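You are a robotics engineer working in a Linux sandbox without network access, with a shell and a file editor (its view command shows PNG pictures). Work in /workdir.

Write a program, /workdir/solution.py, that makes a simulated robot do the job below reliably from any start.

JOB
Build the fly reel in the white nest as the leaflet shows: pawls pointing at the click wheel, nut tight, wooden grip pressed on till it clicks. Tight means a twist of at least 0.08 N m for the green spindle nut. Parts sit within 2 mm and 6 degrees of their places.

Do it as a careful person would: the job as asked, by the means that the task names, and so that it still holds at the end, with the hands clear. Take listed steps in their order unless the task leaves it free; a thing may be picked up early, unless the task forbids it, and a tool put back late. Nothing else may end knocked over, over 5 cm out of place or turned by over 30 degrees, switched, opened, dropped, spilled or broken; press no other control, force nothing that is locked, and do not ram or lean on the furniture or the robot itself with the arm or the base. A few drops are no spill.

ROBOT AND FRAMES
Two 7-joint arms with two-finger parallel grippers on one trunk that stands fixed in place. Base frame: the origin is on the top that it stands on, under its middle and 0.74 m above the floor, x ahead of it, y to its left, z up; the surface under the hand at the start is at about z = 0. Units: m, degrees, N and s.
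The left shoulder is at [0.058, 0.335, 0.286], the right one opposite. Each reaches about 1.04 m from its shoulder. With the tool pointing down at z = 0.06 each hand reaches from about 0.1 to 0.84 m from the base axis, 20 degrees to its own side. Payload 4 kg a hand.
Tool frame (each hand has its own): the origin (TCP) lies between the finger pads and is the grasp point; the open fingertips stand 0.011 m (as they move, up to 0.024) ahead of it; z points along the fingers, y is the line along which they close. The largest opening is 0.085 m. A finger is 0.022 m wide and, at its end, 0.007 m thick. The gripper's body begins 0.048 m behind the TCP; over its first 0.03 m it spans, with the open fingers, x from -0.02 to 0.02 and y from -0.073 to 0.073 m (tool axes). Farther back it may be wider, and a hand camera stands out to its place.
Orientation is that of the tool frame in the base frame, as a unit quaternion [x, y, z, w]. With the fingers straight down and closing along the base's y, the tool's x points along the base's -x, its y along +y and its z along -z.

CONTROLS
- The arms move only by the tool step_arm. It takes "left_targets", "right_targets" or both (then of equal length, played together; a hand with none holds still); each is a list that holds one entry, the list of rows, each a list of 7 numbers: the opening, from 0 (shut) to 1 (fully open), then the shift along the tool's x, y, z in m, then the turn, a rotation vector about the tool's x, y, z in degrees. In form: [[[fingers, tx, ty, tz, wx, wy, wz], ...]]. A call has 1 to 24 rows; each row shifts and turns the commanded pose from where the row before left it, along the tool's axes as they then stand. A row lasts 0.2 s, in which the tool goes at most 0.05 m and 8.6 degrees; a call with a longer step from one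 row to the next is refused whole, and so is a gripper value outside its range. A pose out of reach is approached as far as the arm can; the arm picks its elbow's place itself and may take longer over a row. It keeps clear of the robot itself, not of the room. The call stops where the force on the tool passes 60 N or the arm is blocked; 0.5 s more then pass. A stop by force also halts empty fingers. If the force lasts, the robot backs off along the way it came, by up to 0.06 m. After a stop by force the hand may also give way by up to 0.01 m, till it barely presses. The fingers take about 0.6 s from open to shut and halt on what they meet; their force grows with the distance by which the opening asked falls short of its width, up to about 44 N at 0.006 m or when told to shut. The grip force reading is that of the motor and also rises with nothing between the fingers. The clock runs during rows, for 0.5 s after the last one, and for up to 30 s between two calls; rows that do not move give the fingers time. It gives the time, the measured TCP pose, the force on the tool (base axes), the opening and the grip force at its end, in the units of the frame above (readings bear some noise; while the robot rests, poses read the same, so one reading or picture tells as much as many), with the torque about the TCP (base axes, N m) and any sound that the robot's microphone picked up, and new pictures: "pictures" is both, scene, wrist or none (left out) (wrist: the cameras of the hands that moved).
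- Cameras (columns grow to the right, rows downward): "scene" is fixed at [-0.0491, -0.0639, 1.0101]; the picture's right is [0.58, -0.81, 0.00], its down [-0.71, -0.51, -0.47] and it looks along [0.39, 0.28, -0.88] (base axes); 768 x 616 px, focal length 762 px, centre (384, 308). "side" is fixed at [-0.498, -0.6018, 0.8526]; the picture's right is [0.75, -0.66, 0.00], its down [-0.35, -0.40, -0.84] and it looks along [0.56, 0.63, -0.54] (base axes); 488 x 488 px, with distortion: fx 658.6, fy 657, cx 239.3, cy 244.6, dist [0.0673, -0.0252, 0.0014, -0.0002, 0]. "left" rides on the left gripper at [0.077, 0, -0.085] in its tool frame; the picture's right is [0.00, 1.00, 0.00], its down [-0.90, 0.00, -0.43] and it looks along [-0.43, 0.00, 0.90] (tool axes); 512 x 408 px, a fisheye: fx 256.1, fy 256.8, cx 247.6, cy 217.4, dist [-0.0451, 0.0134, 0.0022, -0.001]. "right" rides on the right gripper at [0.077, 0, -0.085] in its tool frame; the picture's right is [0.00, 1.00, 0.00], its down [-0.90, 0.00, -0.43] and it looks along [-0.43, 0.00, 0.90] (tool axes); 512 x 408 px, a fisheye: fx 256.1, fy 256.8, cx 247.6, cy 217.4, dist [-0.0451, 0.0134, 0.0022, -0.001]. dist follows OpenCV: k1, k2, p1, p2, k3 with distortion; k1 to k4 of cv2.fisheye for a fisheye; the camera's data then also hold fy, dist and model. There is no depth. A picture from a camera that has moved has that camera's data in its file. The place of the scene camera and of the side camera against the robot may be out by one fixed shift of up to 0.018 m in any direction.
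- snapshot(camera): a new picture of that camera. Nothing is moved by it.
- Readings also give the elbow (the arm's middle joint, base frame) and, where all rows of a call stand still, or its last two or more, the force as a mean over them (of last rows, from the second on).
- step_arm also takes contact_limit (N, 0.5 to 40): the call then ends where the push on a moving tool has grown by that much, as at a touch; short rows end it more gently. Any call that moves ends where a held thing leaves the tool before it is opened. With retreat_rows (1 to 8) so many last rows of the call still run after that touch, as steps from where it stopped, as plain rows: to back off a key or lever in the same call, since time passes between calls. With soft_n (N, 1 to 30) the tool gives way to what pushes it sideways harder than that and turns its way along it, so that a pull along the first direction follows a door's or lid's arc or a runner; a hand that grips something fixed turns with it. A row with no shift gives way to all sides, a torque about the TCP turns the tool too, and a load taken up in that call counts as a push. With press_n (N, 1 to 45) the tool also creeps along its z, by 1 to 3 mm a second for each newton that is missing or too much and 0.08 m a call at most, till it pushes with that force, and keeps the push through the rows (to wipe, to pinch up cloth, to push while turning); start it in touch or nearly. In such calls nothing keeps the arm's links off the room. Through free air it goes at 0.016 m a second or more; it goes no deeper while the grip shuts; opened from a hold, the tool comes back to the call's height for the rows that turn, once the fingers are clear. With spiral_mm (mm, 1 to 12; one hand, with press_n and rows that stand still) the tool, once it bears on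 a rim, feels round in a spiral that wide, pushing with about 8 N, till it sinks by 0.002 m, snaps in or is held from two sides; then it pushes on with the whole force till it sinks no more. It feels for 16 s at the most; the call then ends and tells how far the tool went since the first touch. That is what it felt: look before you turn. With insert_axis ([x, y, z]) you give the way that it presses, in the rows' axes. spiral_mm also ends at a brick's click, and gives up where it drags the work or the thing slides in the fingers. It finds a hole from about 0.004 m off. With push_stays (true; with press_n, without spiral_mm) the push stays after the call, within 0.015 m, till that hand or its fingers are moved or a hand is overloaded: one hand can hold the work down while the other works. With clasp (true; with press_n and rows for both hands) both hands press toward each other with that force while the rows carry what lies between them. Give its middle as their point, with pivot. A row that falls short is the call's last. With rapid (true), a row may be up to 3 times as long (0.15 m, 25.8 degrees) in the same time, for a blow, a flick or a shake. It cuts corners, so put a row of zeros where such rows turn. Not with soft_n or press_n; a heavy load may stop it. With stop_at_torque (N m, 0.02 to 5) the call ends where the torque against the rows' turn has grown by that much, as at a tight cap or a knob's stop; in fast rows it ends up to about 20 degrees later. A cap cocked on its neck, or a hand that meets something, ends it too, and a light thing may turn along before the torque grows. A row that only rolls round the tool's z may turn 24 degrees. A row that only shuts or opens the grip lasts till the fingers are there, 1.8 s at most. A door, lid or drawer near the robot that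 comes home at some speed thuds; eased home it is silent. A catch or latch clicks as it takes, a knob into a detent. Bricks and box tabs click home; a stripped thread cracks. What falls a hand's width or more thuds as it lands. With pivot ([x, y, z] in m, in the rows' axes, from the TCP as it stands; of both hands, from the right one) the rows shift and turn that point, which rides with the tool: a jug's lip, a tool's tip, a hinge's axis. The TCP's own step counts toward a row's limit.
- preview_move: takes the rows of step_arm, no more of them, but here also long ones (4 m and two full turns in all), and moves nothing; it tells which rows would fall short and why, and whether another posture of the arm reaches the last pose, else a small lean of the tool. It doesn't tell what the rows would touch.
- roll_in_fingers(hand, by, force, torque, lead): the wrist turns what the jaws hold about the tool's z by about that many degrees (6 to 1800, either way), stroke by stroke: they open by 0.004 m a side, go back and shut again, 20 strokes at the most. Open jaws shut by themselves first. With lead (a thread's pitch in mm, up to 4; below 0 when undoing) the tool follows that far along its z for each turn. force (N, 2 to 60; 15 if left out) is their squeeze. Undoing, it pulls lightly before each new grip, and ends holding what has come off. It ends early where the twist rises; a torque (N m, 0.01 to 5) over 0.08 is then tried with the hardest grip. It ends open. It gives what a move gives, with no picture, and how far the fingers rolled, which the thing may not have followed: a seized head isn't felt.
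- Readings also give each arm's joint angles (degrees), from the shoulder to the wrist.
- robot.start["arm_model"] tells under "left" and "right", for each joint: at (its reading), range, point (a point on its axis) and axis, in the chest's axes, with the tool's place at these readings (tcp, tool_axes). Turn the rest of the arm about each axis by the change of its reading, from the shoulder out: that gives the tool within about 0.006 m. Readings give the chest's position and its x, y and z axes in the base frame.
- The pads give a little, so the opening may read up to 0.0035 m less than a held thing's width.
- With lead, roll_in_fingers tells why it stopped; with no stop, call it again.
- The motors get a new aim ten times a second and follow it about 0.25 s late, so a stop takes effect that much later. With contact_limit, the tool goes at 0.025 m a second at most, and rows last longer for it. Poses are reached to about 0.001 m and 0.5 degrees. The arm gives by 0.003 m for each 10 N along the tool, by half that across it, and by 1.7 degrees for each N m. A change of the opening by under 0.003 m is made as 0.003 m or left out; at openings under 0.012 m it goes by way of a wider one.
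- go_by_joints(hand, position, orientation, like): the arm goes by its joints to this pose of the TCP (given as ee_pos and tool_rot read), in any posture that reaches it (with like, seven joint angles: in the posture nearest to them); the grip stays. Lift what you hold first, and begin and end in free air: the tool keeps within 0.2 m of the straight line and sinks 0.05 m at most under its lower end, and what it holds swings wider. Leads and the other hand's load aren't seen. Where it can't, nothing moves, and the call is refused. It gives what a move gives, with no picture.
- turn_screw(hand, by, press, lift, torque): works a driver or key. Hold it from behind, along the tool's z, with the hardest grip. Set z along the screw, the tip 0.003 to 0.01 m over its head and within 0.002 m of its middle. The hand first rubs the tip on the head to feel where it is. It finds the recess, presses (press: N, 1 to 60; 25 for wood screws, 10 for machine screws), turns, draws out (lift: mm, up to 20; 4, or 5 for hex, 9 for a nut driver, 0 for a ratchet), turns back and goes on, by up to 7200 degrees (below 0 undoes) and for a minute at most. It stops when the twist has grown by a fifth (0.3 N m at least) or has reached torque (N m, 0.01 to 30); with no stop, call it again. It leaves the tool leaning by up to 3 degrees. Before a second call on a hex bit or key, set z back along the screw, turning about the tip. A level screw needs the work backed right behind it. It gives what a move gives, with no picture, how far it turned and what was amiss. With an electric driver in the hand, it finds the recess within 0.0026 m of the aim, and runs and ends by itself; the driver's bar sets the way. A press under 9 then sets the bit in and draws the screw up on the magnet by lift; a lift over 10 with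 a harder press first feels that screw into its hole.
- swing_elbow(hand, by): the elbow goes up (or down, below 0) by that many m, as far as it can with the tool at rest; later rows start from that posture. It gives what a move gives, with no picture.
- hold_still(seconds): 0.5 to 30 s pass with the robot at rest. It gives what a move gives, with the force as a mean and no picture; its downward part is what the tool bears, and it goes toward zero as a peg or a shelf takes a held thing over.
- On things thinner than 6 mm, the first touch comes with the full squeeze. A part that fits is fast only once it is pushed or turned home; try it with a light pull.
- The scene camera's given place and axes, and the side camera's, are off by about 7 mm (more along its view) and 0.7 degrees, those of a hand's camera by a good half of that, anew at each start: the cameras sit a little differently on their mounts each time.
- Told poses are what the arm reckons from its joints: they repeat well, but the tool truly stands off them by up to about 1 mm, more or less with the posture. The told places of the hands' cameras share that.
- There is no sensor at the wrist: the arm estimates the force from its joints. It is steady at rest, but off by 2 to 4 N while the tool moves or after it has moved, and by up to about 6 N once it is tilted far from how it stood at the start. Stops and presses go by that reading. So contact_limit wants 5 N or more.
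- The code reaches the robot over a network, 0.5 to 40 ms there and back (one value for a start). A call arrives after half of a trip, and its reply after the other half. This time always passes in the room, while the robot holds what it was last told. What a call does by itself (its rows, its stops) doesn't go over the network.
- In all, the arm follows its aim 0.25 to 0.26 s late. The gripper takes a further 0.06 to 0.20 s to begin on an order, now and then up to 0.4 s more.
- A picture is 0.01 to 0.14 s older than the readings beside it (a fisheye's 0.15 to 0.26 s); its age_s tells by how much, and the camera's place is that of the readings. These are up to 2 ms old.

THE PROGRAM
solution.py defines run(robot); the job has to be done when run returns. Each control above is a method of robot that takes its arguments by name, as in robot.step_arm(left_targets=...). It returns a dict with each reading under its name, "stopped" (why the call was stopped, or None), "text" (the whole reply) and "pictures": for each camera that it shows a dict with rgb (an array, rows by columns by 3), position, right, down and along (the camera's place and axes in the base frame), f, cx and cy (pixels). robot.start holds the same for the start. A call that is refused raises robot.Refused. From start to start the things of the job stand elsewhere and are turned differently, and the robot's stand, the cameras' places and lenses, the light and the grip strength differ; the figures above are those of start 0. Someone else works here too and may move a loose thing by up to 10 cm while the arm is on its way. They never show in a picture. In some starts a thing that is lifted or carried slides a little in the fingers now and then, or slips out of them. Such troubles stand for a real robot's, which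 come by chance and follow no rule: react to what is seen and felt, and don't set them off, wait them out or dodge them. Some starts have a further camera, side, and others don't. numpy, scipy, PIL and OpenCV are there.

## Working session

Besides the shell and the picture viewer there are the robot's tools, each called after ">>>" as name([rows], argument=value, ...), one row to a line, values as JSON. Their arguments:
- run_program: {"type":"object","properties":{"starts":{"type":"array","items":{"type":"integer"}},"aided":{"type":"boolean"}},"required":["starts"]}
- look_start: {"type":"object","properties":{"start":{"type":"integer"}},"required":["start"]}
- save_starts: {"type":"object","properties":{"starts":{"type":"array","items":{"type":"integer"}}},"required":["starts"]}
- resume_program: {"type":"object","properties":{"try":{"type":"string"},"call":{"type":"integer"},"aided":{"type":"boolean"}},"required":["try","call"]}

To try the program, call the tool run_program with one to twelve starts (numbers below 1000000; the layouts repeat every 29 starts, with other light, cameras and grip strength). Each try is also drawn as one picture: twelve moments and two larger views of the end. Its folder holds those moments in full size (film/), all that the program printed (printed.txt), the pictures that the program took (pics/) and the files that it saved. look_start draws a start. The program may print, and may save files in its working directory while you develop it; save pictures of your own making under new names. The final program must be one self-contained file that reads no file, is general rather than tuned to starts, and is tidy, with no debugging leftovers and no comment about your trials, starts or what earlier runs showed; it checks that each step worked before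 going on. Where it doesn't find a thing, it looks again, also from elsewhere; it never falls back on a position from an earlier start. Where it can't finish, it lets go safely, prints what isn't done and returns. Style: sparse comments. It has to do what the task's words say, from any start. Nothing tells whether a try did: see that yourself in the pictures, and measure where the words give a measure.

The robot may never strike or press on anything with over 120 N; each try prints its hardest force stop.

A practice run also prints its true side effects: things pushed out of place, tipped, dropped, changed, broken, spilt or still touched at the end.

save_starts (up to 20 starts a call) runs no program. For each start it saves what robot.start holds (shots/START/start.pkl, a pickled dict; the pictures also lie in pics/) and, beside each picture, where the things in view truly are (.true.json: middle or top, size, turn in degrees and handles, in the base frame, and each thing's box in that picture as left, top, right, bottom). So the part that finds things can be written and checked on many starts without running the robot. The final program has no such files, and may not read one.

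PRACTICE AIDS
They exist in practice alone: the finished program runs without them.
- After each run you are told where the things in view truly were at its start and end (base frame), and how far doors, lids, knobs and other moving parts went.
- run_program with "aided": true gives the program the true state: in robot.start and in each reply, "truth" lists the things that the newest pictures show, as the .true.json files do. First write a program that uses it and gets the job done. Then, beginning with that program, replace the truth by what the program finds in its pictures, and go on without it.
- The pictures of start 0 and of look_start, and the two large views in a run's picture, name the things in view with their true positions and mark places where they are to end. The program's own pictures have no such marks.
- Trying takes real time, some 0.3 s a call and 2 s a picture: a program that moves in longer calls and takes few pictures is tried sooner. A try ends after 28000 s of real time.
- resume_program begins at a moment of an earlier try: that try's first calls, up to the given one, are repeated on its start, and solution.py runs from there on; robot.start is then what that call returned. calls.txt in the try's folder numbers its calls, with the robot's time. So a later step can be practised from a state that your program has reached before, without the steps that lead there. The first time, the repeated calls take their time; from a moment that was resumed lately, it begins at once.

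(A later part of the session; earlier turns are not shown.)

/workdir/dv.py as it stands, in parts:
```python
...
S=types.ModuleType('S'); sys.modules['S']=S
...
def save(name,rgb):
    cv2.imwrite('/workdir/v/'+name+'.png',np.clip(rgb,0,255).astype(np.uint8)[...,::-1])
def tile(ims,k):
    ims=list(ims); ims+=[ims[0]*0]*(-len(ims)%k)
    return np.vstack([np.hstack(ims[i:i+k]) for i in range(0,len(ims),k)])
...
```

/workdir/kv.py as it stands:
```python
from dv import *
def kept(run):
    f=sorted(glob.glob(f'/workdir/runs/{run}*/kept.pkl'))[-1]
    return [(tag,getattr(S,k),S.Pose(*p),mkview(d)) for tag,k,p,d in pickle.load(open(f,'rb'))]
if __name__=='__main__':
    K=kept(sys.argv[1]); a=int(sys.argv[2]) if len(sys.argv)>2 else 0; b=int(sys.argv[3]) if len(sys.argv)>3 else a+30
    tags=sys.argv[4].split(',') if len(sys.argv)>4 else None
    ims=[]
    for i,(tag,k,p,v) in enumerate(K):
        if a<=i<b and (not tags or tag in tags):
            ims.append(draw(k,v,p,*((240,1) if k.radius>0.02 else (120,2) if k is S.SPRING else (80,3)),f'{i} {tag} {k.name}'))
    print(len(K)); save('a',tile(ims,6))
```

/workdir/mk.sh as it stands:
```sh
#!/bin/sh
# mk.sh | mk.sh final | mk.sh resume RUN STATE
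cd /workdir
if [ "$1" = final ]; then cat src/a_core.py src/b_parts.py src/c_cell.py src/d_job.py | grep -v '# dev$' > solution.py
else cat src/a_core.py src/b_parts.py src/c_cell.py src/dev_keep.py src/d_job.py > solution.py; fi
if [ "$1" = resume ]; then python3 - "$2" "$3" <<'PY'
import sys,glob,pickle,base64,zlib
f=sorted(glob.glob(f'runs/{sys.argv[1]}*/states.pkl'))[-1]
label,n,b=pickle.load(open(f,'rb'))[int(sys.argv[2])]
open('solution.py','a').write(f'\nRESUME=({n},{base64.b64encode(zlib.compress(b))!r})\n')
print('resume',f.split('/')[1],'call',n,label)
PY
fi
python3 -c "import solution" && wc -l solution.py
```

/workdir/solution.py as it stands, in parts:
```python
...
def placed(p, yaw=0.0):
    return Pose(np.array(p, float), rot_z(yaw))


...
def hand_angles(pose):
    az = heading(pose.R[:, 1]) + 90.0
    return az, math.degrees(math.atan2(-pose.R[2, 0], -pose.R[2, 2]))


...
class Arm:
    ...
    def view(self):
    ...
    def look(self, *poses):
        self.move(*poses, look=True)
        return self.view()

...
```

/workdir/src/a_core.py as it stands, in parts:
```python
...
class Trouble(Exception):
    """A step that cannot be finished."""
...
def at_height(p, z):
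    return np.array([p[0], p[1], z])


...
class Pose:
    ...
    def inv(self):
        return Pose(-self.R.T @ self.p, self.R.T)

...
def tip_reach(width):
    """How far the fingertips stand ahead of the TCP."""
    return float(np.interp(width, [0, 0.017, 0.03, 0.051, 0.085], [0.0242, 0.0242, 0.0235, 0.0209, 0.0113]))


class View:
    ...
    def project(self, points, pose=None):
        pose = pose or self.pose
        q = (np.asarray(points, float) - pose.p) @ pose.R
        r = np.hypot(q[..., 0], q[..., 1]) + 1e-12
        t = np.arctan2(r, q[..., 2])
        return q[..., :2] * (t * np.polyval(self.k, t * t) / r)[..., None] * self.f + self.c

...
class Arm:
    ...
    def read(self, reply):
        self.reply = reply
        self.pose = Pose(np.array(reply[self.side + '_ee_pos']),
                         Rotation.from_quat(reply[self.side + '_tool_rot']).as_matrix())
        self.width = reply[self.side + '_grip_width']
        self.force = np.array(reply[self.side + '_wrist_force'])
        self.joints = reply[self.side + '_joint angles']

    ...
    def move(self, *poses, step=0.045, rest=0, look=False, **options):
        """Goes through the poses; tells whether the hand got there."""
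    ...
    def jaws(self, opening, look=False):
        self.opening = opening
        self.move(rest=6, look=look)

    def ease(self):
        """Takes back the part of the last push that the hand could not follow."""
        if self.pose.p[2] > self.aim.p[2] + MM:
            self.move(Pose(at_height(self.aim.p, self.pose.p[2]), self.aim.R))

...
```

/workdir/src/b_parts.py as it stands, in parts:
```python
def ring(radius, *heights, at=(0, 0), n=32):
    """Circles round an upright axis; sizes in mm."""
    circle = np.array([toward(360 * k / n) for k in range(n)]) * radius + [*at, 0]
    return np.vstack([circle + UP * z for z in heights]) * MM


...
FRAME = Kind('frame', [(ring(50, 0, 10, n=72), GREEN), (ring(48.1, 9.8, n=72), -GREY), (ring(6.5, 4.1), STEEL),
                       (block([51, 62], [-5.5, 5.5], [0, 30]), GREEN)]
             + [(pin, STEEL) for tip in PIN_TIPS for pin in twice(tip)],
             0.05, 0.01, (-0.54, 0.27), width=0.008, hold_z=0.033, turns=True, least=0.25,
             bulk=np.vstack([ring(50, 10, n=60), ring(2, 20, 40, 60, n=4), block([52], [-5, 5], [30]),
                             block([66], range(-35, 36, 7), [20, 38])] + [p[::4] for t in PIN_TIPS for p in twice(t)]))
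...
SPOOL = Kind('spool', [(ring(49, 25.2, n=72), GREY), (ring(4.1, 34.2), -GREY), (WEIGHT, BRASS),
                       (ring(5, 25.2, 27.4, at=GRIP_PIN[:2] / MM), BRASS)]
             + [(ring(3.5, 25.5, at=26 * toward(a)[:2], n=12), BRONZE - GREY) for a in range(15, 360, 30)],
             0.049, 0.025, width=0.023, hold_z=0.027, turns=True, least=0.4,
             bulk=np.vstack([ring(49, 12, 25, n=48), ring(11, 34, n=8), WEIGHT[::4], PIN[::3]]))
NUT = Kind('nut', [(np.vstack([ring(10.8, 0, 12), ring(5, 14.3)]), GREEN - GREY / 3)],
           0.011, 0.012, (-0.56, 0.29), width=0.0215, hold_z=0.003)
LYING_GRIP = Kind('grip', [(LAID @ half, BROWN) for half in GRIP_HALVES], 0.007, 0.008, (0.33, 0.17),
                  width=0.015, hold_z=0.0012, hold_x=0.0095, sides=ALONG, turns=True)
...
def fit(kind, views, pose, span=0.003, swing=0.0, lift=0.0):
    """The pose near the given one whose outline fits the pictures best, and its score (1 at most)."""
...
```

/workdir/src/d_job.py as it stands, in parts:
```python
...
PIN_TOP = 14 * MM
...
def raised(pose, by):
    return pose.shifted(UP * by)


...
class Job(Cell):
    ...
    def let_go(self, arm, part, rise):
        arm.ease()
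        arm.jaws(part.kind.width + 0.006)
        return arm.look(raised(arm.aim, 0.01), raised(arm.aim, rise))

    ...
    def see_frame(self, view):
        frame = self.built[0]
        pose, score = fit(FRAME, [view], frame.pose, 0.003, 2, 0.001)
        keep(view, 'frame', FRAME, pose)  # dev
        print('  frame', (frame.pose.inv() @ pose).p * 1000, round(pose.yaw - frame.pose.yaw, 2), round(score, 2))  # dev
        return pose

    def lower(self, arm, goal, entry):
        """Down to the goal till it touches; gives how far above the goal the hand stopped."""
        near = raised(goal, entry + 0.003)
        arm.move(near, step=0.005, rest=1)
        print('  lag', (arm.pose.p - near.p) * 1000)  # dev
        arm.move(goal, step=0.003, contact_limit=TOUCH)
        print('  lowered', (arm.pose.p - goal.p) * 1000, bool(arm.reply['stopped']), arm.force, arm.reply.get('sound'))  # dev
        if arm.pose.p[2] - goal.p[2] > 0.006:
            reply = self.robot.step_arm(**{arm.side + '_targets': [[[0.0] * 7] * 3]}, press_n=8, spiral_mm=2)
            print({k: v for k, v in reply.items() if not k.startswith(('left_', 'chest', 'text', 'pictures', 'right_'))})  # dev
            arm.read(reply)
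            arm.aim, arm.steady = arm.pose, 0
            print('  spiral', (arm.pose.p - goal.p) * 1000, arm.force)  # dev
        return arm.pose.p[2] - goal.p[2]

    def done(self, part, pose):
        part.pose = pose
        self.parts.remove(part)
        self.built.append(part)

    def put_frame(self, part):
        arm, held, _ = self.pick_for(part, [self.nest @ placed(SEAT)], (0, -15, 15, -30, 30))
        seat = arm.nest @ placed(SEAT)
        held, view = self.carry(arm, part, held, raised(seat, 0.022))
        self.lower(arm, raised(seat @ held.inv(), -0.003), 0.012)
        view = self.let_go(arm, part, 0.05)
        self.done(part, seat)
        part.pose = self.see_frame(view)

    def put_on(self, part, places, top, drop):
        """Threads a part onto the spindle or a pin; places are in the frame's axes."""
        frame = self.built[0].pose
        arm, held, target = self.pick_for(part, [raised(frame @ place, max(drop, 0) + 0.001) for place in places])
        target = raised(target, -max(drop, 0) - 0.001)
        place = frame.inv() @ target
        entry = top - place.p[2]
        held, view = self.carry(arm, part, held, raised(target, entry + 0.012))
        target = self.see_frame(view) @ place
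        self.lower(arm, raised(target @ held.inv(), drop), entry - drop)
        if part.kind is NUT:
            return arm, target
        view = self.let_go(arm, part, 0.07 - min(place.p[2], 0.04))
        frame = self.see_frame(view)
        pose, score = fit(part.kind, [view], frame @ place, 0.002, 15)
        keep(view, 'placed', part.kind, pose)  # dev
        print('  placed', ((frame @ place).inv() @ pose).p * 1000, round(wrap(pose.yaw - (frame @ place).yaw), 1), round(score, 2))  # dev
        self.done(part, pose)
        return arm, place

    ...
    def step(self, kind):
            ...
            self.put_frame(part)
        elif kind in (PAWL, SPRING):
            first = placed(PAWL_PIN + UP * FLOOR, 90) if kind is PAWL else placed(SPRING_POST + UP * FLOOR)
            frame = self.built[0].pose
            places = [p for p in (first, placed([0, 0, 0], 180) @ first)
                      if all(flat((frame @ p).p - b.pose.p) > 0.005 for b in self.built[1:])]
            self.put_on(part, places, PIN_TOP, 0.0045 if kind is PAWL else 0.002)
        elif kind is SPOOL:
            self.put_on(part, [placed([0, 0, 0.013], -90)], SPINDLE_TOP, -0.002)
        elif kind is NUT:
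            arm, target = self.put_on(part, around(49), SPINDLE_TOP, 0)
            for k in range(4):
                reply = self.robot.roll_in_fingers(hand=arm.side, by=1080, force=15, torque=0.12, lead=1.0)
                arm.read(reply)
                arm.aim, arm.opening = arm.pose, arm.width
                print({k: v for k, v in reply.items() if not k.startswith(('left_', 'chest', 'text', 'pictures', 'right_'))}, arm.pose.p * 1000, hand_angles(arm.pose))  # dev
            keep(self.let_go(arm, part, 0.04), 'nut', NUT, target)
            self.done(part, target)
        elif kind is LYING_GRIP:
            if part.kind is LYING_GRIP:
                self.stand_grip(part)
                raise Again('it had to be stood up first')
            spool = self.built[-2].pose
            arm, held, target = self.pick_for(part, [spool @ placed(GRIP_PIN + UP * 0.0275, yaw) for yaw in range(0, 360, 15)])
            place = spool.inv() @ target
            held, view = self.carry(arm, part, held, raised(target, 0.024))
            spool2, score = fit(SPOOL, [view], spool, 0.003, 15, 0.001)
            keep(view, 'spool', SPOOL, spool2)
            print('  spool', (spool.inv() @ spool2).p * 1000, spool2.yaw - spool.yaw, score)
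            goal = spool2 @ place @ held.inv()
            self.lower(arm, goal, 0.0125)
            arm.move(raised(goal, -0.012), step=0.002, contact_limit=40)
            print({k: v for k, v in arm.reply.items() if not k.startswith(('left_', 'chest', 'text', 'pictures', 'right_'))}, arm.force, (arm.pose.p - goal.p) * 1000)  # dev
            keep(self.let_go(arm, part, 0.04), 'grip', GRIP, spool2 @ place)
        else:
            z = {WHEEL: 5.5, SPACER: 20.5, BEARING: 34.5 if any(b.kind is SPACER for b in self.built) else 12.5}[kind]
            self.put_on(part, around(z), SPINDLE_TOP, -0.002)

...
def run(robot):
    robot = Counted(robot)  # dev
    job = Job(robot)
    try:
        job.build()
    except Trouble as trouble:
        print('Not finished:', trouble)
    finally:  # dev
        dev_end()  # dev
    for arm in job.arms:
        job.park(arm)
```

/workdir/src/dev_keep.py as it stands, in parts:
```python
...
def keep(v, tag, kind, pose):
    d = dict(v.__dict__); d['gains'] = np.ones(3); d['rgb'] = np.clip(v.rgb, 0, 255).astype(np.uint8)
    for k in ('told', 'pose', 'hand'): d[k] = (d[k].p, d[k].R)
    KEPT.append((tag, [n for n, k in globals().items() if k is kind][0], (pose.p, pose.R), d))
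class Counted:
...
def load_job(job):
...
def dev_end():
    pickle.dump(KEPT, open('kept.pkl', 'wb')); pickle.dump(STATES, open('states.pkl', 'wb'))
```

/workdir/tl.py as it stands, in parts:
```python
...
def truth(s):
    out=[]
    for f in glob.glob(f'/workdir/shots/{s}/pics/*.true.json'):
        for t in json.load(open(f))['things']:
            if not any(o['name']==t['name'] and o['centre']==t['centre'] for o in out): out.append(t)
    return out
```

```bash
cd /workdir && python3 - <<'EOF'
p='/workdir/src/d_job.py'; s=open(p).read()
a=s.index("        if arm.pose.p[2] - goal.p[2] > 0.006:"); b=s.index("    def done(")
s=s[:a]+'''        return arm.pose.p[2] - goal.p[2]

    def press(self, arm, top, gap):
        """Pushes a part home with the fingertips; top is where its top is to end. Gives what is missing."""
        arm.ease()
        arm.jaws(arm.width + 0.006)
        over = raised(arm.aim, self.clear)
        arm.move(over)
        arm.jaws(gap)
        reply = self.robot.step_arm(**{arm.side + '_targets': [[[gap / 0.085] + [0.0] * 6] * 3]}, press_n=40)
        arm.read(reply)
        missing = arm.pose.p[2] - tip_reach(gap) - top
        print('  pressed', round(missing * 1000, 1), (arm.pose.p - over.p) * 1000, arm.force, extras(reply))  # dev
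        arm.aim, arm.steady = arm.pose, 0
        arm.move(raised(arm.aim, 0.01))
        print('  after', (arm.pose.p - arm.aim.p) * 1000, arm.force)  # dev
        return missing

'''+s[b:]
s=s.replace("""        self.lower(arm, raised(target @ held.inv(), drop), entry - drop)
        if part.kind is NUT:
            return arm, target
""","""        high = self.lower(arm, raised(target @ held.inv(), drop), entry - drop) + drop
        if part.kind is NUT:
            return arm, target
        if high > 0.002 and top > PIN_TOP:
            tall = 0.0342 if part.kind is SPOOL else part.kind.top
            self.clear = tall - part.kind.hold_z + 0.003
            if self.press(arm, target.p[2] + tall, 0.0105) > 0.003:
                raise Trouble('not home')
""")
s=s.replace("{k: v for k, v in reply.items() if not k.startswith(('left_', 'chest', 'text', 'pictures', 'right_'))}","extras(reply)")
s=s.replace("{k: v for k, v in arm.reply.items() if not k.startswith(('left_', 'chest', 'text', 'pictures', 'right_'))}","extras(arm.reply)")
s=s.replace("""            for k in range(4):
                reply""","""            raise Trouble('stop at nut')
            for k in range(4):
                reply""")
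open(p,'w').write(s)
open('/workdir/src/dev_keep.py','a').write('''def extras(reply):
    return {k: v for k, v in reply.items() if v is not None and not k.startswith(('left_', 'chest', 'text', 'pictures', 'right_', 'right joints', 'left joints', 'stopped in'))}
''')
s=open(p).read()
s=s.replace("""        print('Not finished:', trouble)
""","""        print('Not finished:', trouble)
        if 'stop at' in str(trouble): return  # dev
""")
open(p,'w').write(s)
EOF
./mk.sh resume 015 7
```

```text
resume 015_start31 call 138 bearing
1148 solution.py
```

>>> resume_program(try="015_start31", call=138)

```text
start 31: the program ran to its end; ended at 336 s after 17 calls; force stops 0; side effects: none; picture: runs/021_start31/film.png
truly, at the start (base frame, m): fly reel frame middle [0.31, 0.289, 0.031], turned 3.0 degrees; bronze click wheel middle [0.219, 0.065, 0.004], turned -128.0 degrees; red pawl middle [0.168, -0.001, 0.004], turned -35.0 degrees; pawl spring middle [0.219, 0.196, 0.004], turned -3.0 degrees; small spool bearing middle [0.269, -0.06, 0.004], turned 60.0 degrees; red pawl middle [0.19, -0.083, 0.004], turned -58.0 degrees; pawl spring middle [0.087, 0.042, 0.004], turned -175.0 degrees; small spool bearing middle [0.201, 0.142, 0.004], turned 52.0 degrees; brass bearing spacer middle [0.45, 0.272, 0.007], turned -21.0 degrees; fly reel spool middle [0.424, -0.068, 0.02], turned 67.0 degrees; green spindle nut middle [0.139, 0.084, 0.007], turned -92.0 degrees; wooden grip middle [0.266, 0.038, 0.007], turned -30.0 degrees; fly reel leaflet middle [0.627, 0.055, 0.133], turned -95.0 degrees; knurled rotor nut middle [0.362, -0.266, 0.007], turned -95.0 degrees; rusty bearing middle [0.292, -0.26, 0.006], turned -95.0 degrees;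 care kit case middle [0.358, 0.598, 0.012], turned -95.0 degrees
truly, at the end (base frame, m): fly reel frame middle [0.362, 0.08, 0.037], turned -96.0 degrees; bronze click wheel middle [0.354, 0.081, 0.016], turned -104.0 degrees; red pawl middle [0.356, 0.102, 0.014], turned 81.0 degrees; pawl spring middle [0.348, 0.05, 0.014], turned -95.0 degrees; small spool bearing middle [0.355, 0.081, 0.057], turned 55.0 degrees; red pawl middle [0.352, 0.06, 0.014], turned -95.0 degrees; pawl spring middle [0.361, 0.111, 0.014], turned 84.0 degrees; small spool bearing middle [0.201, 0.142, 0.004], turned 52.0 degrees; brass bearing spacer middle [0.45, 0.272, 0.007], turned -21.0 degrees; fly reel spool middle [0.424, -0.068, 0.02], turned 67.0 degrees; green spindle nut middle [0.139, 0.084, 0.007], turned -92.0 degrees; wooden grip middle [0.266, 0.038, 0.007], turned -30.0 degrees; gear brush middle [0.19, 0.791, 0.045], turned -95.0 degrees; green cleaner flask middle [0.196, 0.847, 0.04], turned -95.0 degrees; orange wax stick middle [0.262, 0.805, 0.028], turned -95.0 degrees; yellow grease jar middle [0.185, 0.733, 0.021], turned -95.0 degrees
== state 0 bearing call 138
plan bearing right [15. -0.] [10. -0.] 1.5
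  seen bearing [0.51 0.97] 0.0 0.94
  seen bearing [ 0.   -0.26] 0.0 0.99
  down [ 0.45 -0.32 -0.4 ] None [-0.9  1.2  0.9]
  closed 0.0159 0.99 [-0.24 -0.08  0.51] 0.0
  carried 0.0159 0.96 [0.1  0.06 0.  ] 0.0 None
  frame [ 0.    0.35 -0.2 ] 0.0 0.38
  lag [ 0.12 -0.24  0.15]
  lowered [ 0.22 -0.34 39.05] True [-0.5  1.1 -0.6] None
  pressed 33.2 [ 0.47  0.5  -6.3 ] [-2.8 -2.9 19.2] {'time_s': 324.9}
   SHORT [0.35 0.08 0.09] (9.984003329338421, -0.4567199478860603) [0.35 0.08 0.09] (9.984003329338421, -0.4567199478860603) None [31.7, 47.2, -39.0, 91.1, 35.2, 54.3, -72.8] []
  after [0. 0. 0.] [-0.4  0.3  2.8]
Not finished: not home
   stand by right True [-48.9, 29.3, 38.8, 64.6, -17.7, 91.7, -31.7]
```

```bash
cd /workdir && python3 - <<'EOF'
p='/workdir/src/d_job.py'; s=open(p).read()
a=s.index("        reply = self.robot.step_arm(**{arm.side + '_targets': [[[gap"); b=s.index("    def done(")
s=s[:a]+'''        goal = Pose(at_height(over.p, top + tip_reach(gap) - 0.025), over.R)
        arm.move(goal, step=(over.p[2] - goal.p[2]) / 23.5, contact_limit=40)
        missing = arm.pose.p[2] - tip_reach(gap) - top
        print('  pressed', round(missing * 1000, 1), (arm.pose.p - over.p) * 1000, arm.force, extras(arm.reply))  # dev
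        arm.ease()
        return missing

'''+s[b:]
open(p,'w').write(s)
EOF
./mk.sh resume 015 7
```

```text
resume 015_start31 call 138 bearing
1146 solution.py
```

>>> resume_program(try="015_start31", call=138)

```text
start 31: the program ran to its end; ended at 423 s after 62 calls; force stops 0; side effects: none; picture: runs/022_start31/film.png
truly, at the start (base frame, m): fly reel frame middle [0.31, 0.289, 0.031], turned 3.0 degrees; bronze click wheel middle [0.219, 0.065, 0.004], turned -128.0 degrees; red pawl middle [0.168, -0.001, 0.004], turned -35.0 degrees; pawl spring middle [0.219, 0.196, 0.004], turned -3.0 degrees; small spool bearing middle [0.269, -0.06, 0.004], turned 60.0 degrees; red pawl middle [0.19, -0.083, 0.004], turned -58.0 degrees; pawl spring middle [0.087, 0.042, 0.004], turned -175.0 degrees; small spool bearing middle [0.201, 0.142, 0.004], turned 52.0 degrees; brass bearing spacer middle [0.45, 0.272, 0.007], turned -21.0 degrees; fly reel spool middle [0.424, -0.068, 0.02], turned 67.0 degrees; green spindle nut middle [0.139, 0.084, 0.007], turned -92.0 degrees; wooden grip middle [0.266, 0.038, 0.007], turned -30.0 degrees; fly reel leaflet middle [0.627, 0.055, 0.133], turned -95.0 degrees; knurled rotor nut middle [0.362, -0.266, 0.007], turned -95.0 degrees; rusty bearing middle [0.292, -0.26, 0.006], turned -95.0 degrees; care kit case middle [0.358, 0.598, 0.012], turned -95.0 degrees
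truly, at the end (base frame, m): fly reel frame middle [0.363, 0.08, 0.037], turned -96.0 degrees; bronze click wheel middle [0.355, 0.081, 0.015], turned -104.0 degrees; red pawl middle [0.357, 0.102, 0.014], turned 81.0 degrees; pawl spring middle [0.348, 0.051, 0.014], turned -95.0 degrees; small spool bearing middle [0.355, 0.081, 0.023], turned 54.0 degrees; red pawl middle [0.352, 0.06, 0.014], turned -95.0 degrees; pawl spring middle [0.362, 0.111, 0.014], turned 84.0 degrees; small spool bearing middle [0.355, 0.081, 0.045], turned 34.0 degrees; brass bearing spacer middle [0.355, 0.081, 0.034], turned -27.0 degrees; fly reel spool middle [0.355, 0.081, 0.041], turned -92.0 degrees; green spindle nut middle [0.139, 0.084, 0.007], turned -92.0 degrees; wooden grip middle [0.266, 0.038, 0.007], turned -30.0 degrees; gear brush middle [0.19, 0.791, 0.045], turned -95.0 degrees; green cleaner flask middle [0.196, 0.847, 0.04], turned -95.0 degrees; orange wax stick middle [0.262, 0.805, 0.028], turned -95.0 degrees; yellow grease jar middle [0.185, 0.733, 0.021], turned -95.0 degrees
  1.   1. ]
  closed 0.0159 0.99 [-0.26 -0.09  0.31] 0.0
  carried 0.0159 0.97 [ 0.06  0.   -0.  ] 0.0 None
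  frame [ 0.    0.15 -0.15] 0.0 0.39
  lag [-0.12 -0.21 -0.19]
  lowered [-0.02 -0.61 38.21] True [ 0.1  0.9 -1.3] None
  pressed -0.3 [  0.68   1.01 -39.38] [0.9 0.4 0.7] {'stopped': "stopped in row 24 (right hand): the force on the tool changed by as much as was asked; the commanded pose now lies on the row's line, as far along as the tool got", 'time_s': 329.1}
  frame [-0.44  1.43 -0.1 ] -0.66 0.45
  placed [0.9  0.25 0.  ] 0.0 0.67
== state 1 spacer call 154
plan spacer right [60. -0.] [55. -0.] 1.9
  seen spacer [-0.15  0.52] 0.0 0.67
  seen spacer [ 0.32 -0.41] 0.0 0.66
  down [-0.1  -0.04 -0.4 ] None [-0.2  0.8  0.4]
  closed 0.0132 0.53 [ 0.04 -0.07  0.18] -0.1
  carried 0.0132 0.46 [-0.3 -0.3 -0. ] 0.0 None
  frame [-0.44  1.19 -0.88] -0.27 0.38
  lag [-0.01  0.22 -0.29]
  lowered [0.69 0.32 2.51] False [-0.8  0.1  5.3] None
  frame [-0.35  1.03 -0.62] -0.16 0.41
  placed [0.08 0.4  0.  ] 0.0 0.39
== state 2 bearing call 167
plan bearing right [90. -0.] [70. -0.] 0.0
  seen bearing [0.46 0.61] 0.0 0.91
  seen bearing [-0.37  0.11] 0.0 0.97
  down [-0.37  0.1   0.2 ] None [-0.6  1.3 -0.6]
  closed 0.0157 0.95 [ 0.07 -0.27 -0.25] 0.2
  carried 0.0157 0.95 [-0.1  0.   0. ] 0.0 None
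  frame [-0.44  1.03 -0.55] 0.0 0.34
  lag [-0.32  0.51 -0.55]
  lowered [ 0.28  0.41 15.85] True [0.  0.3 1.1] None
  pressed 0.1 [  0.34   0.75 -17.  ] [-0.4  0.5  1.6] {'stopped': "stopped in row 23 (right hand): the force on the tool changed by as much as was asked; the commanded pose now lies on the row's line, as far along as the tool got", 'time_s': 380.8}
  frame [-0.6   0.95 -0.48] 0.0 0.4
  placed [0.3  1.14 0.  ] 0.0 0.74
== state 3 spool call 183
plan spool right [82. -0.] [-80.  -0.] 0.7
  seen spool [-0.05  0.13] -0.2 0.94
  seen spool [-0.28  0.12] -0.2 0.82
  down [ 0.14  0.49 -0.18] None [-0.7  1.2  0.3]
  closed 0.0235 0.65 [-0.73 -0.15  0.19] 0.5
  carried 0.0235 0.62 [0.07 0.12 0.  ] 0.2 None
  frame [-0.66 -0.66 -1.48] 0.73 0.12
  lag [ 0.22  0.15 -0.46]
  lowered [-0.08  0.25 32.24] True [-0.3  0.8 -0.6] None
  pressed 4.5 [ -0.26   0.51 -28.19] [-1.8  1.2  1.8] {'stopped': "stopped in row 22 (right hand): the force on the tool changed by as much as was asked; the commanded pose now lies on the row's line, as far along as the tool got", 'time_s': 414.7}
Not finished: not home
   stand by right True [-46.5, 30.5, 44.9, 64.8, -21.4, 92.6, -29.0]
```

```bash
cd /workdir && cat > /tmp/l.py <<'EOF'
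import sys; sys.path.insert(0,'/workdir')
from kv import *
ims=[]
for run in ('022','015'):
  K=kept(run)
  for t,k,p,v in K:
    if k is S.SPOOL and t in('take','closed'):
        c=v.project(p@[0,0,0.03]); size=100; z=5
        im=cv2.resize(cv2.getRectSubPix(v.rgb,(size,size),tuple(map(float,c))),None,fx=z,fy=z,interpolation=cv2.INTER_CUBIC)
        for cl,col in ((S.ring(11.5,25.2),(0,0,255)),(S.ring(11.5,34.2),(255,0,0)),(S.ring(11.5,36.7),(0,255,0)),(S.ring(4.1,34.2),(255,0,0)),(S.ring(4.1,36.7),(0,255,0))):
            for q in (v.project(p@cl)-c+size/2)*z-0.5: cv2.circle(im,tuple(np.round(q).astype(int).tolist()),1,col,-1)
        ims.append(im)
save('a',tile(ims,3))
for s in (0,1,2): print([ (t['centre'],t['size']) for t in truth(s) if 'spool' in t['name'] and 'bear' not in t['name']], [ (t['centre'],t['size']) for t in truth(s) if 'nut' in t['name'] and 'green' in t['name']])
EOF
python3 /tmp/l.py
```

```text
[([0.403, 0.02, 0.02], [0.098, 0.098, 0.04])] [([0.186, 0.21, 0.007], [0.022, 0.022, 0.015])]
[([0.412, -0.021, 0.02], [0.098, 0.098, 0.04])] [([0.166, 0.179, 0.007], [0.022, 0.022, 0.015])]
[([0.424, -0.068, 0.02], [0.098, 0.098, 0.04])] [([0.139, 0.084, 0.007], [0.022, 0.022, 0.015])]
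```

View /workdir/v/a.png

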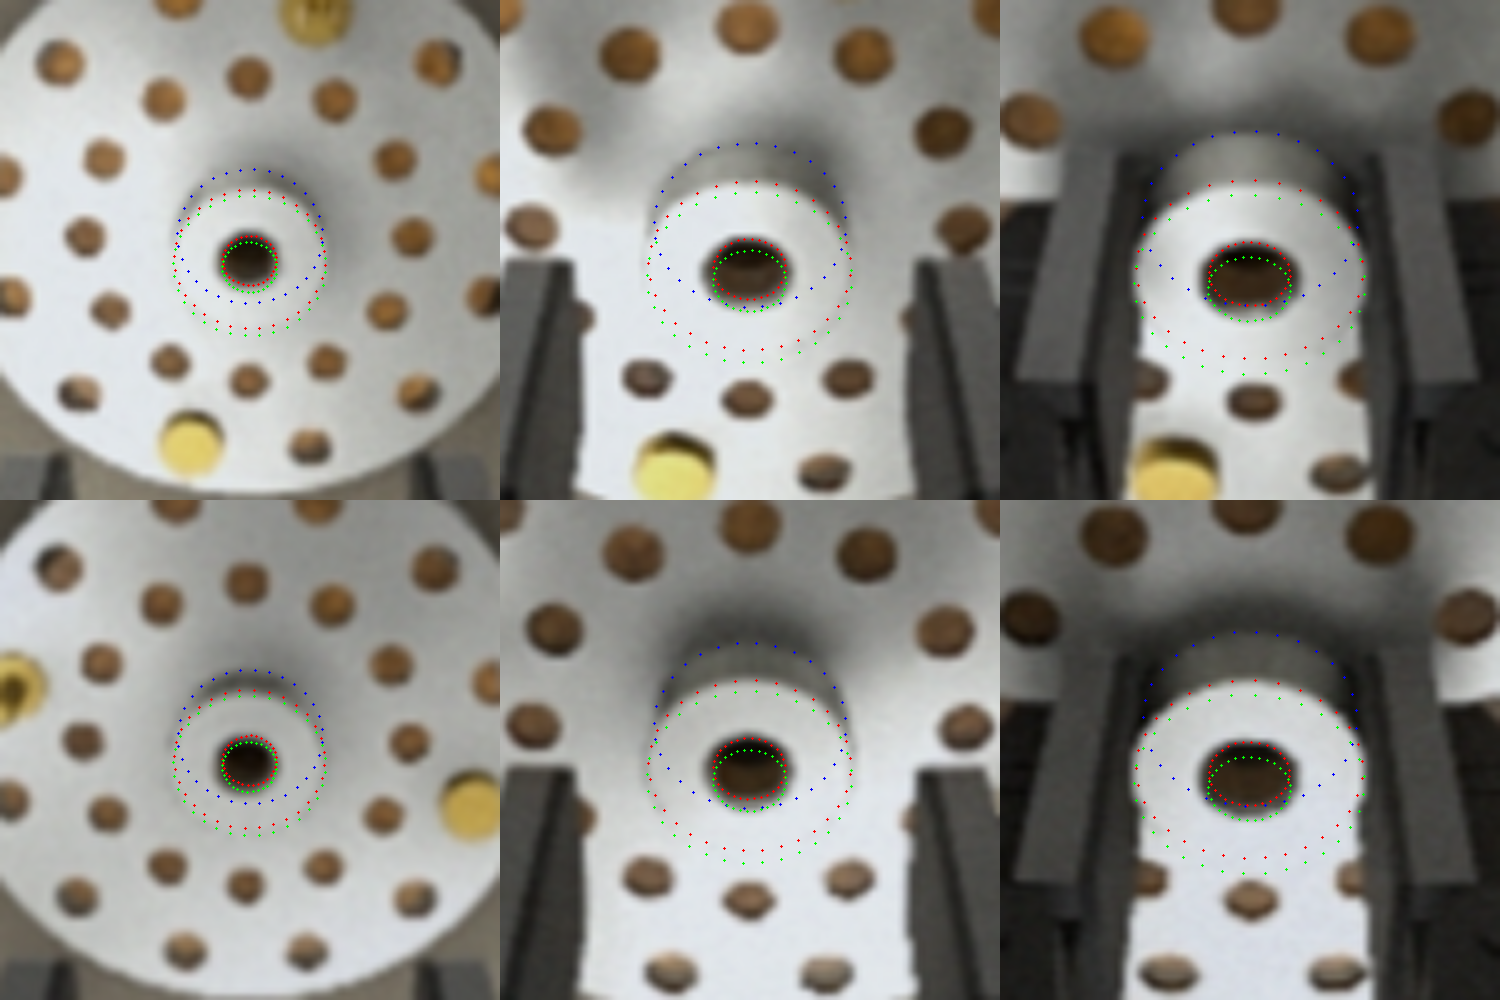

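```bash
cd /workdir && tail -8 runs/022_start31/calls.txt; ./mk.sh resume 022 3 && sed -i 's/^RESUME=(183/RESUME=(197/' solution.py && cat >> solution.py <<'EOF'
def run(robot):
    robot=Counted(robot); job=Job(robot); load_job(job); arm=job.arms[0]
    arm.read(robot.start); arm.aim=arm.pose; p0=arm.pose; print(p0.p*1000, hand_angles(p0), arm.width)
    for gap in (0.0105,0.016,0.013):
        arm.move(raised(p0,0.004)); arm.jaws(gap)
        arm.move(raised(p0,-0.012),step=0.001,contact_limit=6); print(gap, arm.width, (arm.pose.p[2]-tip_reach(gap))*1000, arm.force)
        keep(arm.view(),'x',SPOOL,job.built[0].pose@placed([0,0,0.015],-90))
    v=arm.look(raised(p0,0.03))
    for z in (0.013,0.015,0.017):
        pose,sc=fit(SPOOL,[v],job.built[0].pose@placed([0,0,z],-90),0.002,10,0.001); print((job.built[0].pose.inv()@pose).p*1000,sc)
    keep(v,'x',SPOOL,pose); dev_end()
EOF
```

```text
193 402.6 s step_arm
194 405.1 s step_arm
195 407.0 s step_arm
196 407.7 s step_arm
197 409.7 s step_arm
198 414.7 s step_arm
199 420.2 s step_arm
200 422.7 s step_arm
resume 022_start31 call 183 spool
1146 solution.py
```

>>> resume_program(try="022_start31", call=198)

```text
start 31: the program ran to its end; ended at 433 s after 16 calls; force stops 0; side effects: none; picture: runs/023_start31/film.png
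truly, at the start (base frame, m): fly reel frame middle [0.31, 0.289, 0.031], turned 3.0 degrees; bronze click wheel middle [0.219, 0.065, 0.004], turned -128.0 degrees; red pawl middle [0.168, -0.001, 0.004], turned -35.0 degrees; pawl spring middle [0.219, 0.196, 0.004], turned -3.0 degrees; small spool bearing middle [0.269, -0.06, 0.004], turned 60.0 degrees; red pawl middle [0.19, -0.083, 0.004], turned -58.0 degrees; pawl spring middle [0.087, 0.042, 0.004], turned -175.0 degrees; small spool bearing middle [0.201, 0.142, 0.004], turned 52.0 degrees; brass bearing spacer middle [0.45, 0.272, 0.007], turned -21.0 degrees; fly reel spool middle [0.424, -0.068, 0.02], turned 67.0 degrees; green spindle nut middle [0.139, 0.084, 0.007], turned -92.0 degrees; wooden grip middle [0.266, 0.038, 0.007], turned -30.0 degrees; fly reel leaflet middle [0.627, 0.055, 0.133], turned -95.0 degrees; knurled rotor nut middle [0.362, -0.266, 0.007], turned -95.0 degrees; rusty bearing middle [0.292, -0.26, 0.006], turned -95.0 degrees; care kit case middle [0.358, 0.598, 0.012], turned -95.0 degrees
truly, at the end (base frame, m): fly reel frame middle [0.363, 0.08, 0.037], turned -96.0 degrees; bronze click wheel middle [0.355, 0.081, 0.015], turned -104.0 degrees; red pawl middle [0.357, 0.102, 0.014], turned 81.0 degrees; pawl spring middle [0.348, 0.051, 0.014], turned -95.0 degrees; small spool bearing middle [0.355, 0.081, 0.023], turned 54.0 degrees; red pawl middle [0.352, 0.06, 0.014], turned -95.0 degrees; pawl spring middle [0.362, 0.111, 0.014], turned 84.0 degrees; small spool bearing middle [0.355, 0.081, 0.045], turned 34.0 degrees; brass bearing spacer middle [0.355, 0.081, 0.034], turned -26.0 degrees; fly reel spool middle [0.355, 0.081, 0.041], turned -92.0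 degrees; green spindle nut middle [0.139, 0.084, 0.007], turned -92.0 degrees; wooden grip middle [0.266, 0.038, 0.007], turned -30.0 degrees; fly reel leaflet middle [0.627, 0.055, 0.133], turned -95.0 degrees; gear brush middle [0.19, 0.791, 0.045], turned -95.0 degrees; green cleaner flask middle [0.196, 0.847, 0.04], turned -95.0 degrees; orange wax stick middle [0.262, 0.805, 0.028], turned -95.0 degrees
[353.5  80.   81.4] (-80.02242320027713, 0.22100270457042687) 0.01
0.0105 0.01 57.2 [-1.3  0.6 -0.5]
0.016 0.0159 57.1 [-1.   0.6 -0.1]
0.013 0.0127 57.400000000000006 [-1.1  1.5 -0.4]
[ 0.37  0.61 14.07] 0.7265121514179362
[ 0.37  0.6  14.12] 0.726548290511739
[ 0.63  0.25 15.45] 0.7196564880669455
```

```bash
cd /workdir && python3 - <<'EOF'
p='/workdir/src/d_job.py'; s=open(p).read()
s=s.replace("tall = 0.0342 if","tall = 0.0355 if").replace("placed([0, 0, 0.013], -90)","placed([0, 0, 0.015], -90)")
a=s.index("            raise Trouble('stop at nut')"); b=s.index("            keep(self.let_go(arm, part, 0.04), 'nut'")
s=s[:a]+'''            print('  at', arm.pose.p * 1000, hand_angles(arm.pose), arm.force)
            for k in range(5):
                reply = self.robot.roll_in_fingers(hand=arm.side, by=720, force=15, torque=0.12, lead=1.0)
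                arm.read(reply)
                arm.aim, arm.opening = arm.pose, arm.width
                print(extras(reply), arm.pose.p * 1000, np.round(hand_angles(arm.pose), 1), arm.width, arm.force)  # dev
                keep(arm.view(), 'nut', NUT, target)
                if reply['stopped']:
                    break
'''+s[b:]
s=s.replace("""        elif kind is LYING_GRIP:
            if part""","""        elif kind is LYING_GRIP:
            raise Trouble('stop at grip')
            if part""")
open(p,'w').write(s)
EOF
./mk.sh resume 022 3
```

```text
resume 022_start31 call 183 spool
1150 solution.py
```

>>> resume_program(try="022_start31", call=183)

```text
start 31: the program ran to its end; ended at 451 s after 28 calls; force stops 0; side effects: none; picture: runs/024_start31/film.png
truly, at the start (base frame, m): fly reel frame middle [0.31, 0.289, 0.031], turned 3.0 degrees; bronze click wheel middle [0.219, 0.065, 0.004], turned -128.0 degrees; red pawl middle [0.168, -0.001, 0.004], turned -35.0 degrees; pawl spring middle [0.219, 0.196, 0.004], turned -3.0 degrees; small spool bearing middle [0.269, -0.06, 0.004], turned 60.0 degrees; red pawl middle [0.19, -0.083, 0.004], turned -58.0 degrees; pawl spring middle [0.087, 0.042, 0.004], turned -175.0 degrees; small spool bearing middle [0.201, 0.142, 0.004], turned 52.0 degrees; brass bearing spacer middle [0.45, 0.272, 0.007], turned -21.0 degrees; fly reel spool middle [0.424, -0.068, 0.02], turned 67.0 degrees; green spindle nut middle [0.139, 0.084, 0.007], turned -92.0 degrees; wooden grip middle [0.266, 0.038, 0.007], turned -30.0 degrees; fly reel leaflet middle [0.627, 0.055, 0.133], turned -95.0 degrees; knurled rotor nut middle [0.362, -0.266, 0.007], turned -95.0 degrees; rusty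 bearing middle [0.292, -0.26, 0.006], turned -95.0 degrees; care kit case middle [0.358, 0.598, 0.012], turned -95.0 degrees
truly, at the end (base frame, m): fly reel frame middle [0.362, 0.08, 0.037], turned -95.0 degrees; bronze click wheel middle [0.355, 0.081, 0.016], turned -104.0 degrees; red pawl middle [0.356, 0.101, 0.014], turned 81.0 degrees; pawl spring middle [0.348, 0.05, 0.014], turned -95.0 degrees; small spool bearing middle [0.355, 0.081, 0.023], turned 55.0 degrees; red pawl middle [0.352, 0.06, 0.014], turned -95.0 degrees; pawl spring middle [0.361, 0.111, 0.014], turned 85.0 degrees; small spool bearing middle [0.354, 0.081, 0.045], turned 35.0 degrees; brass bearing spacer middle [0.354, 0.081, 0.034], turned -26.0 degrees; fly reel spool middle [0.354, 0.081, 0.041], turned -95.0 degrees; green spindle nut middle [0.323, 0.048, 0.055], turned 106.0 degrees; wooden grip middle [0.266, 0.038, 0.007], turned -30.0 degrees; fly reel leaflet middle [0.627, 0.055, 0.133], turned -95.0 degrees; gear brush middle [0.19, 0.791, 0.045], turned -95.0 degrees; green cleaner flask middle [0.196, 0.847, 0.04], turned -95.0 degrees; orange wax stick middle [0.262, 0.805, 0.028], turned -95.0 degrees
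== state 0 spool call 183
plan spool right [82. -0.] [-80.  -0.] 0.7
  seen spool [-0.04 -0.09] 0.0 0.94
  seen spool [ 0.27 -0.34] -0.5 0.79
  down [-0.63 -0.13 -0.88] None [-0.4  1.5  0.9]
  closed 0.0235 0.64 [ 0.4   0.04 -0.03] 1.0
  carried 0.0235 0.59 [0.07 0.19 0.  ] -0.2 None
  frame [-0.75  0.1  -1.55] 0.0 0.11
  lag [ 0.58 -0.18 -0.11]
  lowered [0.68 0.32 2.79] True [-1.2  0.5  0. ] None
  frame [-0.28 -2.5  -1.05] 2.09 0.11
  placed [-3.02  0.39  0.  ] -2.2 0.84
== state 1 nut call 196
plan nut right [-45.  -0.] [-65.  -0.] 0.0
  seen nut [-0.76  0.24] 0.0 0.62
  seen nut [ 0.11 -0.27] 0.0 0.48
  down [ 0.03  1.4  -0.16] None [-0.2  1.2 -0.7]
  closed 0.0216 0.32 [ 0.6  -0.88  0.19] 0.2
  carried 0.0216 0.41 [-0.34  0.64 -0.  ] 0.0 None
  frame [-0.89 -5.13  0.75] 3.97 0.09
  lag [ 0.12  0.77 -0.07]
  lowered [ 0.02  1.37 10.23] True [-1.   0.5  0.6] None
  at [352.9  77.2  93.8] (-61.33790827896874, -0.15703746807177302) [-1.   0.5  0.6]
{'stopped': 'the grip shut on nothing', 'time_s': 446.4, 'fingers rolled': 90.0, 'strokes': 2} [353.1  78.4  90.7] [28.7 -0. ] 0.0 [-2.2  1.2 -0.6]
== state 2 grip call 211
Not finished: stop at grip
```

```bash
cd /workdir && python3 - <<'EOF'
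p='/workdir/src/d_job.py'; s=open(p).read()
s=s.replace("""        frame = self.built[0]
        pose, score = fit(FRAME""","""        frame = self.built[0]
        if self.built[-1].kind is SPOOL:
            pose, score = fit(SPOOL, [view], at(self.built[-1].pose), 0.004, 10)
            print('  spool', (frame.pose.inv() @ pose).p * 1000, round(score, 2))  # dev
            return Pose(at_height(pose.p, frame.pose.p[2]), frame.pose.R)
        pose, score = fit(FRAME""").replace("at(self.built[-1].pose)","Pose(at_height(self.built[-1].pose.p, 0.021), self.built[-1].pose.R)")
s=s.replace("""round(score, 2))  # dev
        return pose

    def lower""","""round(score, 2))  # dev
        return pose if score > 0.16 else frame.pose

    def lower""")
open(p,'w').write(s)
EOF
./mk.sh resume 024 1
```

```text
resume 024_start31 call 196 nut
1154 solution.py
```

>>> resume_program(try="024_start31", call=196)

```text
start 31: the program ran to its end; ended at 611 s after 21 calls; force stops 0; side effects: none; picture: runs/025_start31/film.png
truly, at the start (base frame, m): fly reel frame middle [0.31, 0.289, 0.031], turned 3.0 degrees; bronze click wheel middle [0.219, 0.065, 0.004], turned -128.0 degrees; red pawl middle [0.168, -0.001, 0.004], turned -35.0 degrees; pawl spring middle [0.219, 0.196, 0.004], turned -3.0 degrees; small spool bearing middle [0.269, -0.06, 0.004], turned 60.0 degrees; red pawl middle [0.19, -0.083, 0.004], turned -58.0 degrees; pawl spring middle [0.087, 0.042, 0.004], turned -175.0 degrees; small spool bearing middle [0.201, 0.142, 0.004], turned 52.0 degrees; brass bearing spacer middle [0.45, 0.272, 0.007], turned -21.0 degrees; fly reel spool middle [0.424, -0.068, 0.02], turned 67.0 degrees; green spindle nut middle [0.139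, 0.084, 0.007], turned -92.0 degrees; wooden grip middle [0.266, 0.038, 0.007], turned -30.0 degrees; fly reel leaflet middle [0.627, 0.055, 0.133], turned -95.0 degrees; knurled rotor nut middle [0.362, -0.266, 0.007], turned -95.0 degrees; rusty bearing middle [0.292, -0.26, 0.006], turned -95.0 degrees; care kit case middle [0.358, 0.598, 0.012], turned -95.0 degrees
truly, at the end (base frame, m): fly reel frame middle [0.363, 0.079, 0.037], turned -94.0 degrees; bronze click wheel middle [0.355, 0.08, 0.015], turned -102.0 degrees; red pawl middle [0.356, 0.101, 0.014], turned 87.0 degrees; pawl spring middle [0.349, 0.049, 0.014], turned -94.0 degrees; small spool bearing middle [0.355, 0.08, 0.023], turned 57.0 degrees; red pawl middle [0.354, 0.059, 0.014], turned -95.0 degrees; pawl spring middle [0.361, 0.111, 0.014], turned 87.0 degrees; small spool bearing middle [0.355, 0.08, 0.045], turned 36.0 degrees; brass bearing spacer middle [0.355, 0.08, 0.034], turned -24.0 degrees; fly reel spool middle [0.355, 0.08, 0.041], turned -94.0 degrees; green spindle nut middle [0.355, 0.08, 0.066], turned -105.0 degrees; wooden grip middle [0.266, 0.038, 0.007], turned -30.0 degrees; fly reel leaflet middle [0.627, 0.055, 0.133], turned -95.0 degrees; gear brush middle [0.19, 0.791, 0.045], turned -95.0 degrees; green cleaner flask middle [0.196, 0.847, 0.04], turned -95.0 degrees; orange wax stick middle [0.262, 0.805, 0.028], turned -95.0 degrees
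== state 0 nut call 196
plan nut right [-45.  -0.] [-65.  -0.] 0.0
  seen nut [-0.52  0.09] 0.0 0.6
  seen nut [-0.27 -0.18] 0.0 0.52
  down [ 0.27  0.46 -0.56] None [-0.1  0.9 -0.6]
  closed 0.0216 0.35 [ 0.38 -0.31  0.42] 0.2
  carried 0.0216 0.39 [-0.56  0.4  -0.  ] 0.0 None
  spool [-0.14  0.45 13.95] 0.54
  lag [ 0.38  0.54 -0.19]
  lowered [-0.12  0.34  8.61] True [-0.8  1.  -0.4] None
  at [354.3  81.2  91.2] (-65.18827458913225, -0.09648779870391545) [-0.8  1.  -0.4]
{'time_s': 482.8, 'fingers rolled': 720.0, 'strokes': 5} [354.   81.6  89.1] [-65.9  -0.7] 0.0321 [-0.6  1.5 -0.9]
{'time_s': 541.2, 'fingers rolled': 720.0, 'strokes': 5} [354.2  81.4  87.6] [-66.3  -0.8] 0.0321 [-1.1  1.2 -1. ]
{'stopped': 'the twist at the wrist rose to the torque asked for', 'time_s': 606.4, 'fingers rolled': 683.0, 'strokes': 6} [354.2  81.2  86.6] [-3.8 -0.1] 0.0321 [-0.8  0.9 -1.3]
== state 1 grip call 217
Not finished: stop at grip
```

```bash
cd /workdir && tail -9 runs/025_start31/calls.txt; python3 kv.py 025 3 20; ./mk.sh && cat >> solution.py <<'EOF'
def run(robot):
    arm=Arm(robot,'right'); print(arm.pose.p*1000, arm.width)
    r=robot.snapshot(camera='right'); print([t for t in r.get('truth',[]) if 'spindle' in str(t) or 'grip' in str(t)][:2])
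    for tq in (0.12,0.16,0.2,0.3,0.45,0.7):
        reply = robot.roll_in_fingers(hand='right', by=120, force=15, torque=tq, lead=1.0); arm.read(reply)
        r=robot.snapshot(camera='right')
        print(tq, extras(reply), arm.pose.p*1000, [(t['centre'],t['yaw']) for t in r.get('truth',[]) if 'green sp' in t['name'] or 'reel frame' in t['name']])
_e=extras
def extras(r): return {k:v for k,v in _e(r).items() if k!='truth'}
EOF
```

```text
209 483.5 s snapshot
210 541.2 s roll_in_fingers
211 541.9 s step_arm
212 542.0 s snapshot
213 606.4 s roll_in_fingers
214 607.2 s step_arm
215 607.2 s snapshot
216 609.2 s step_arm
217 610.5 s step_arm
8
1152 solution.py
```

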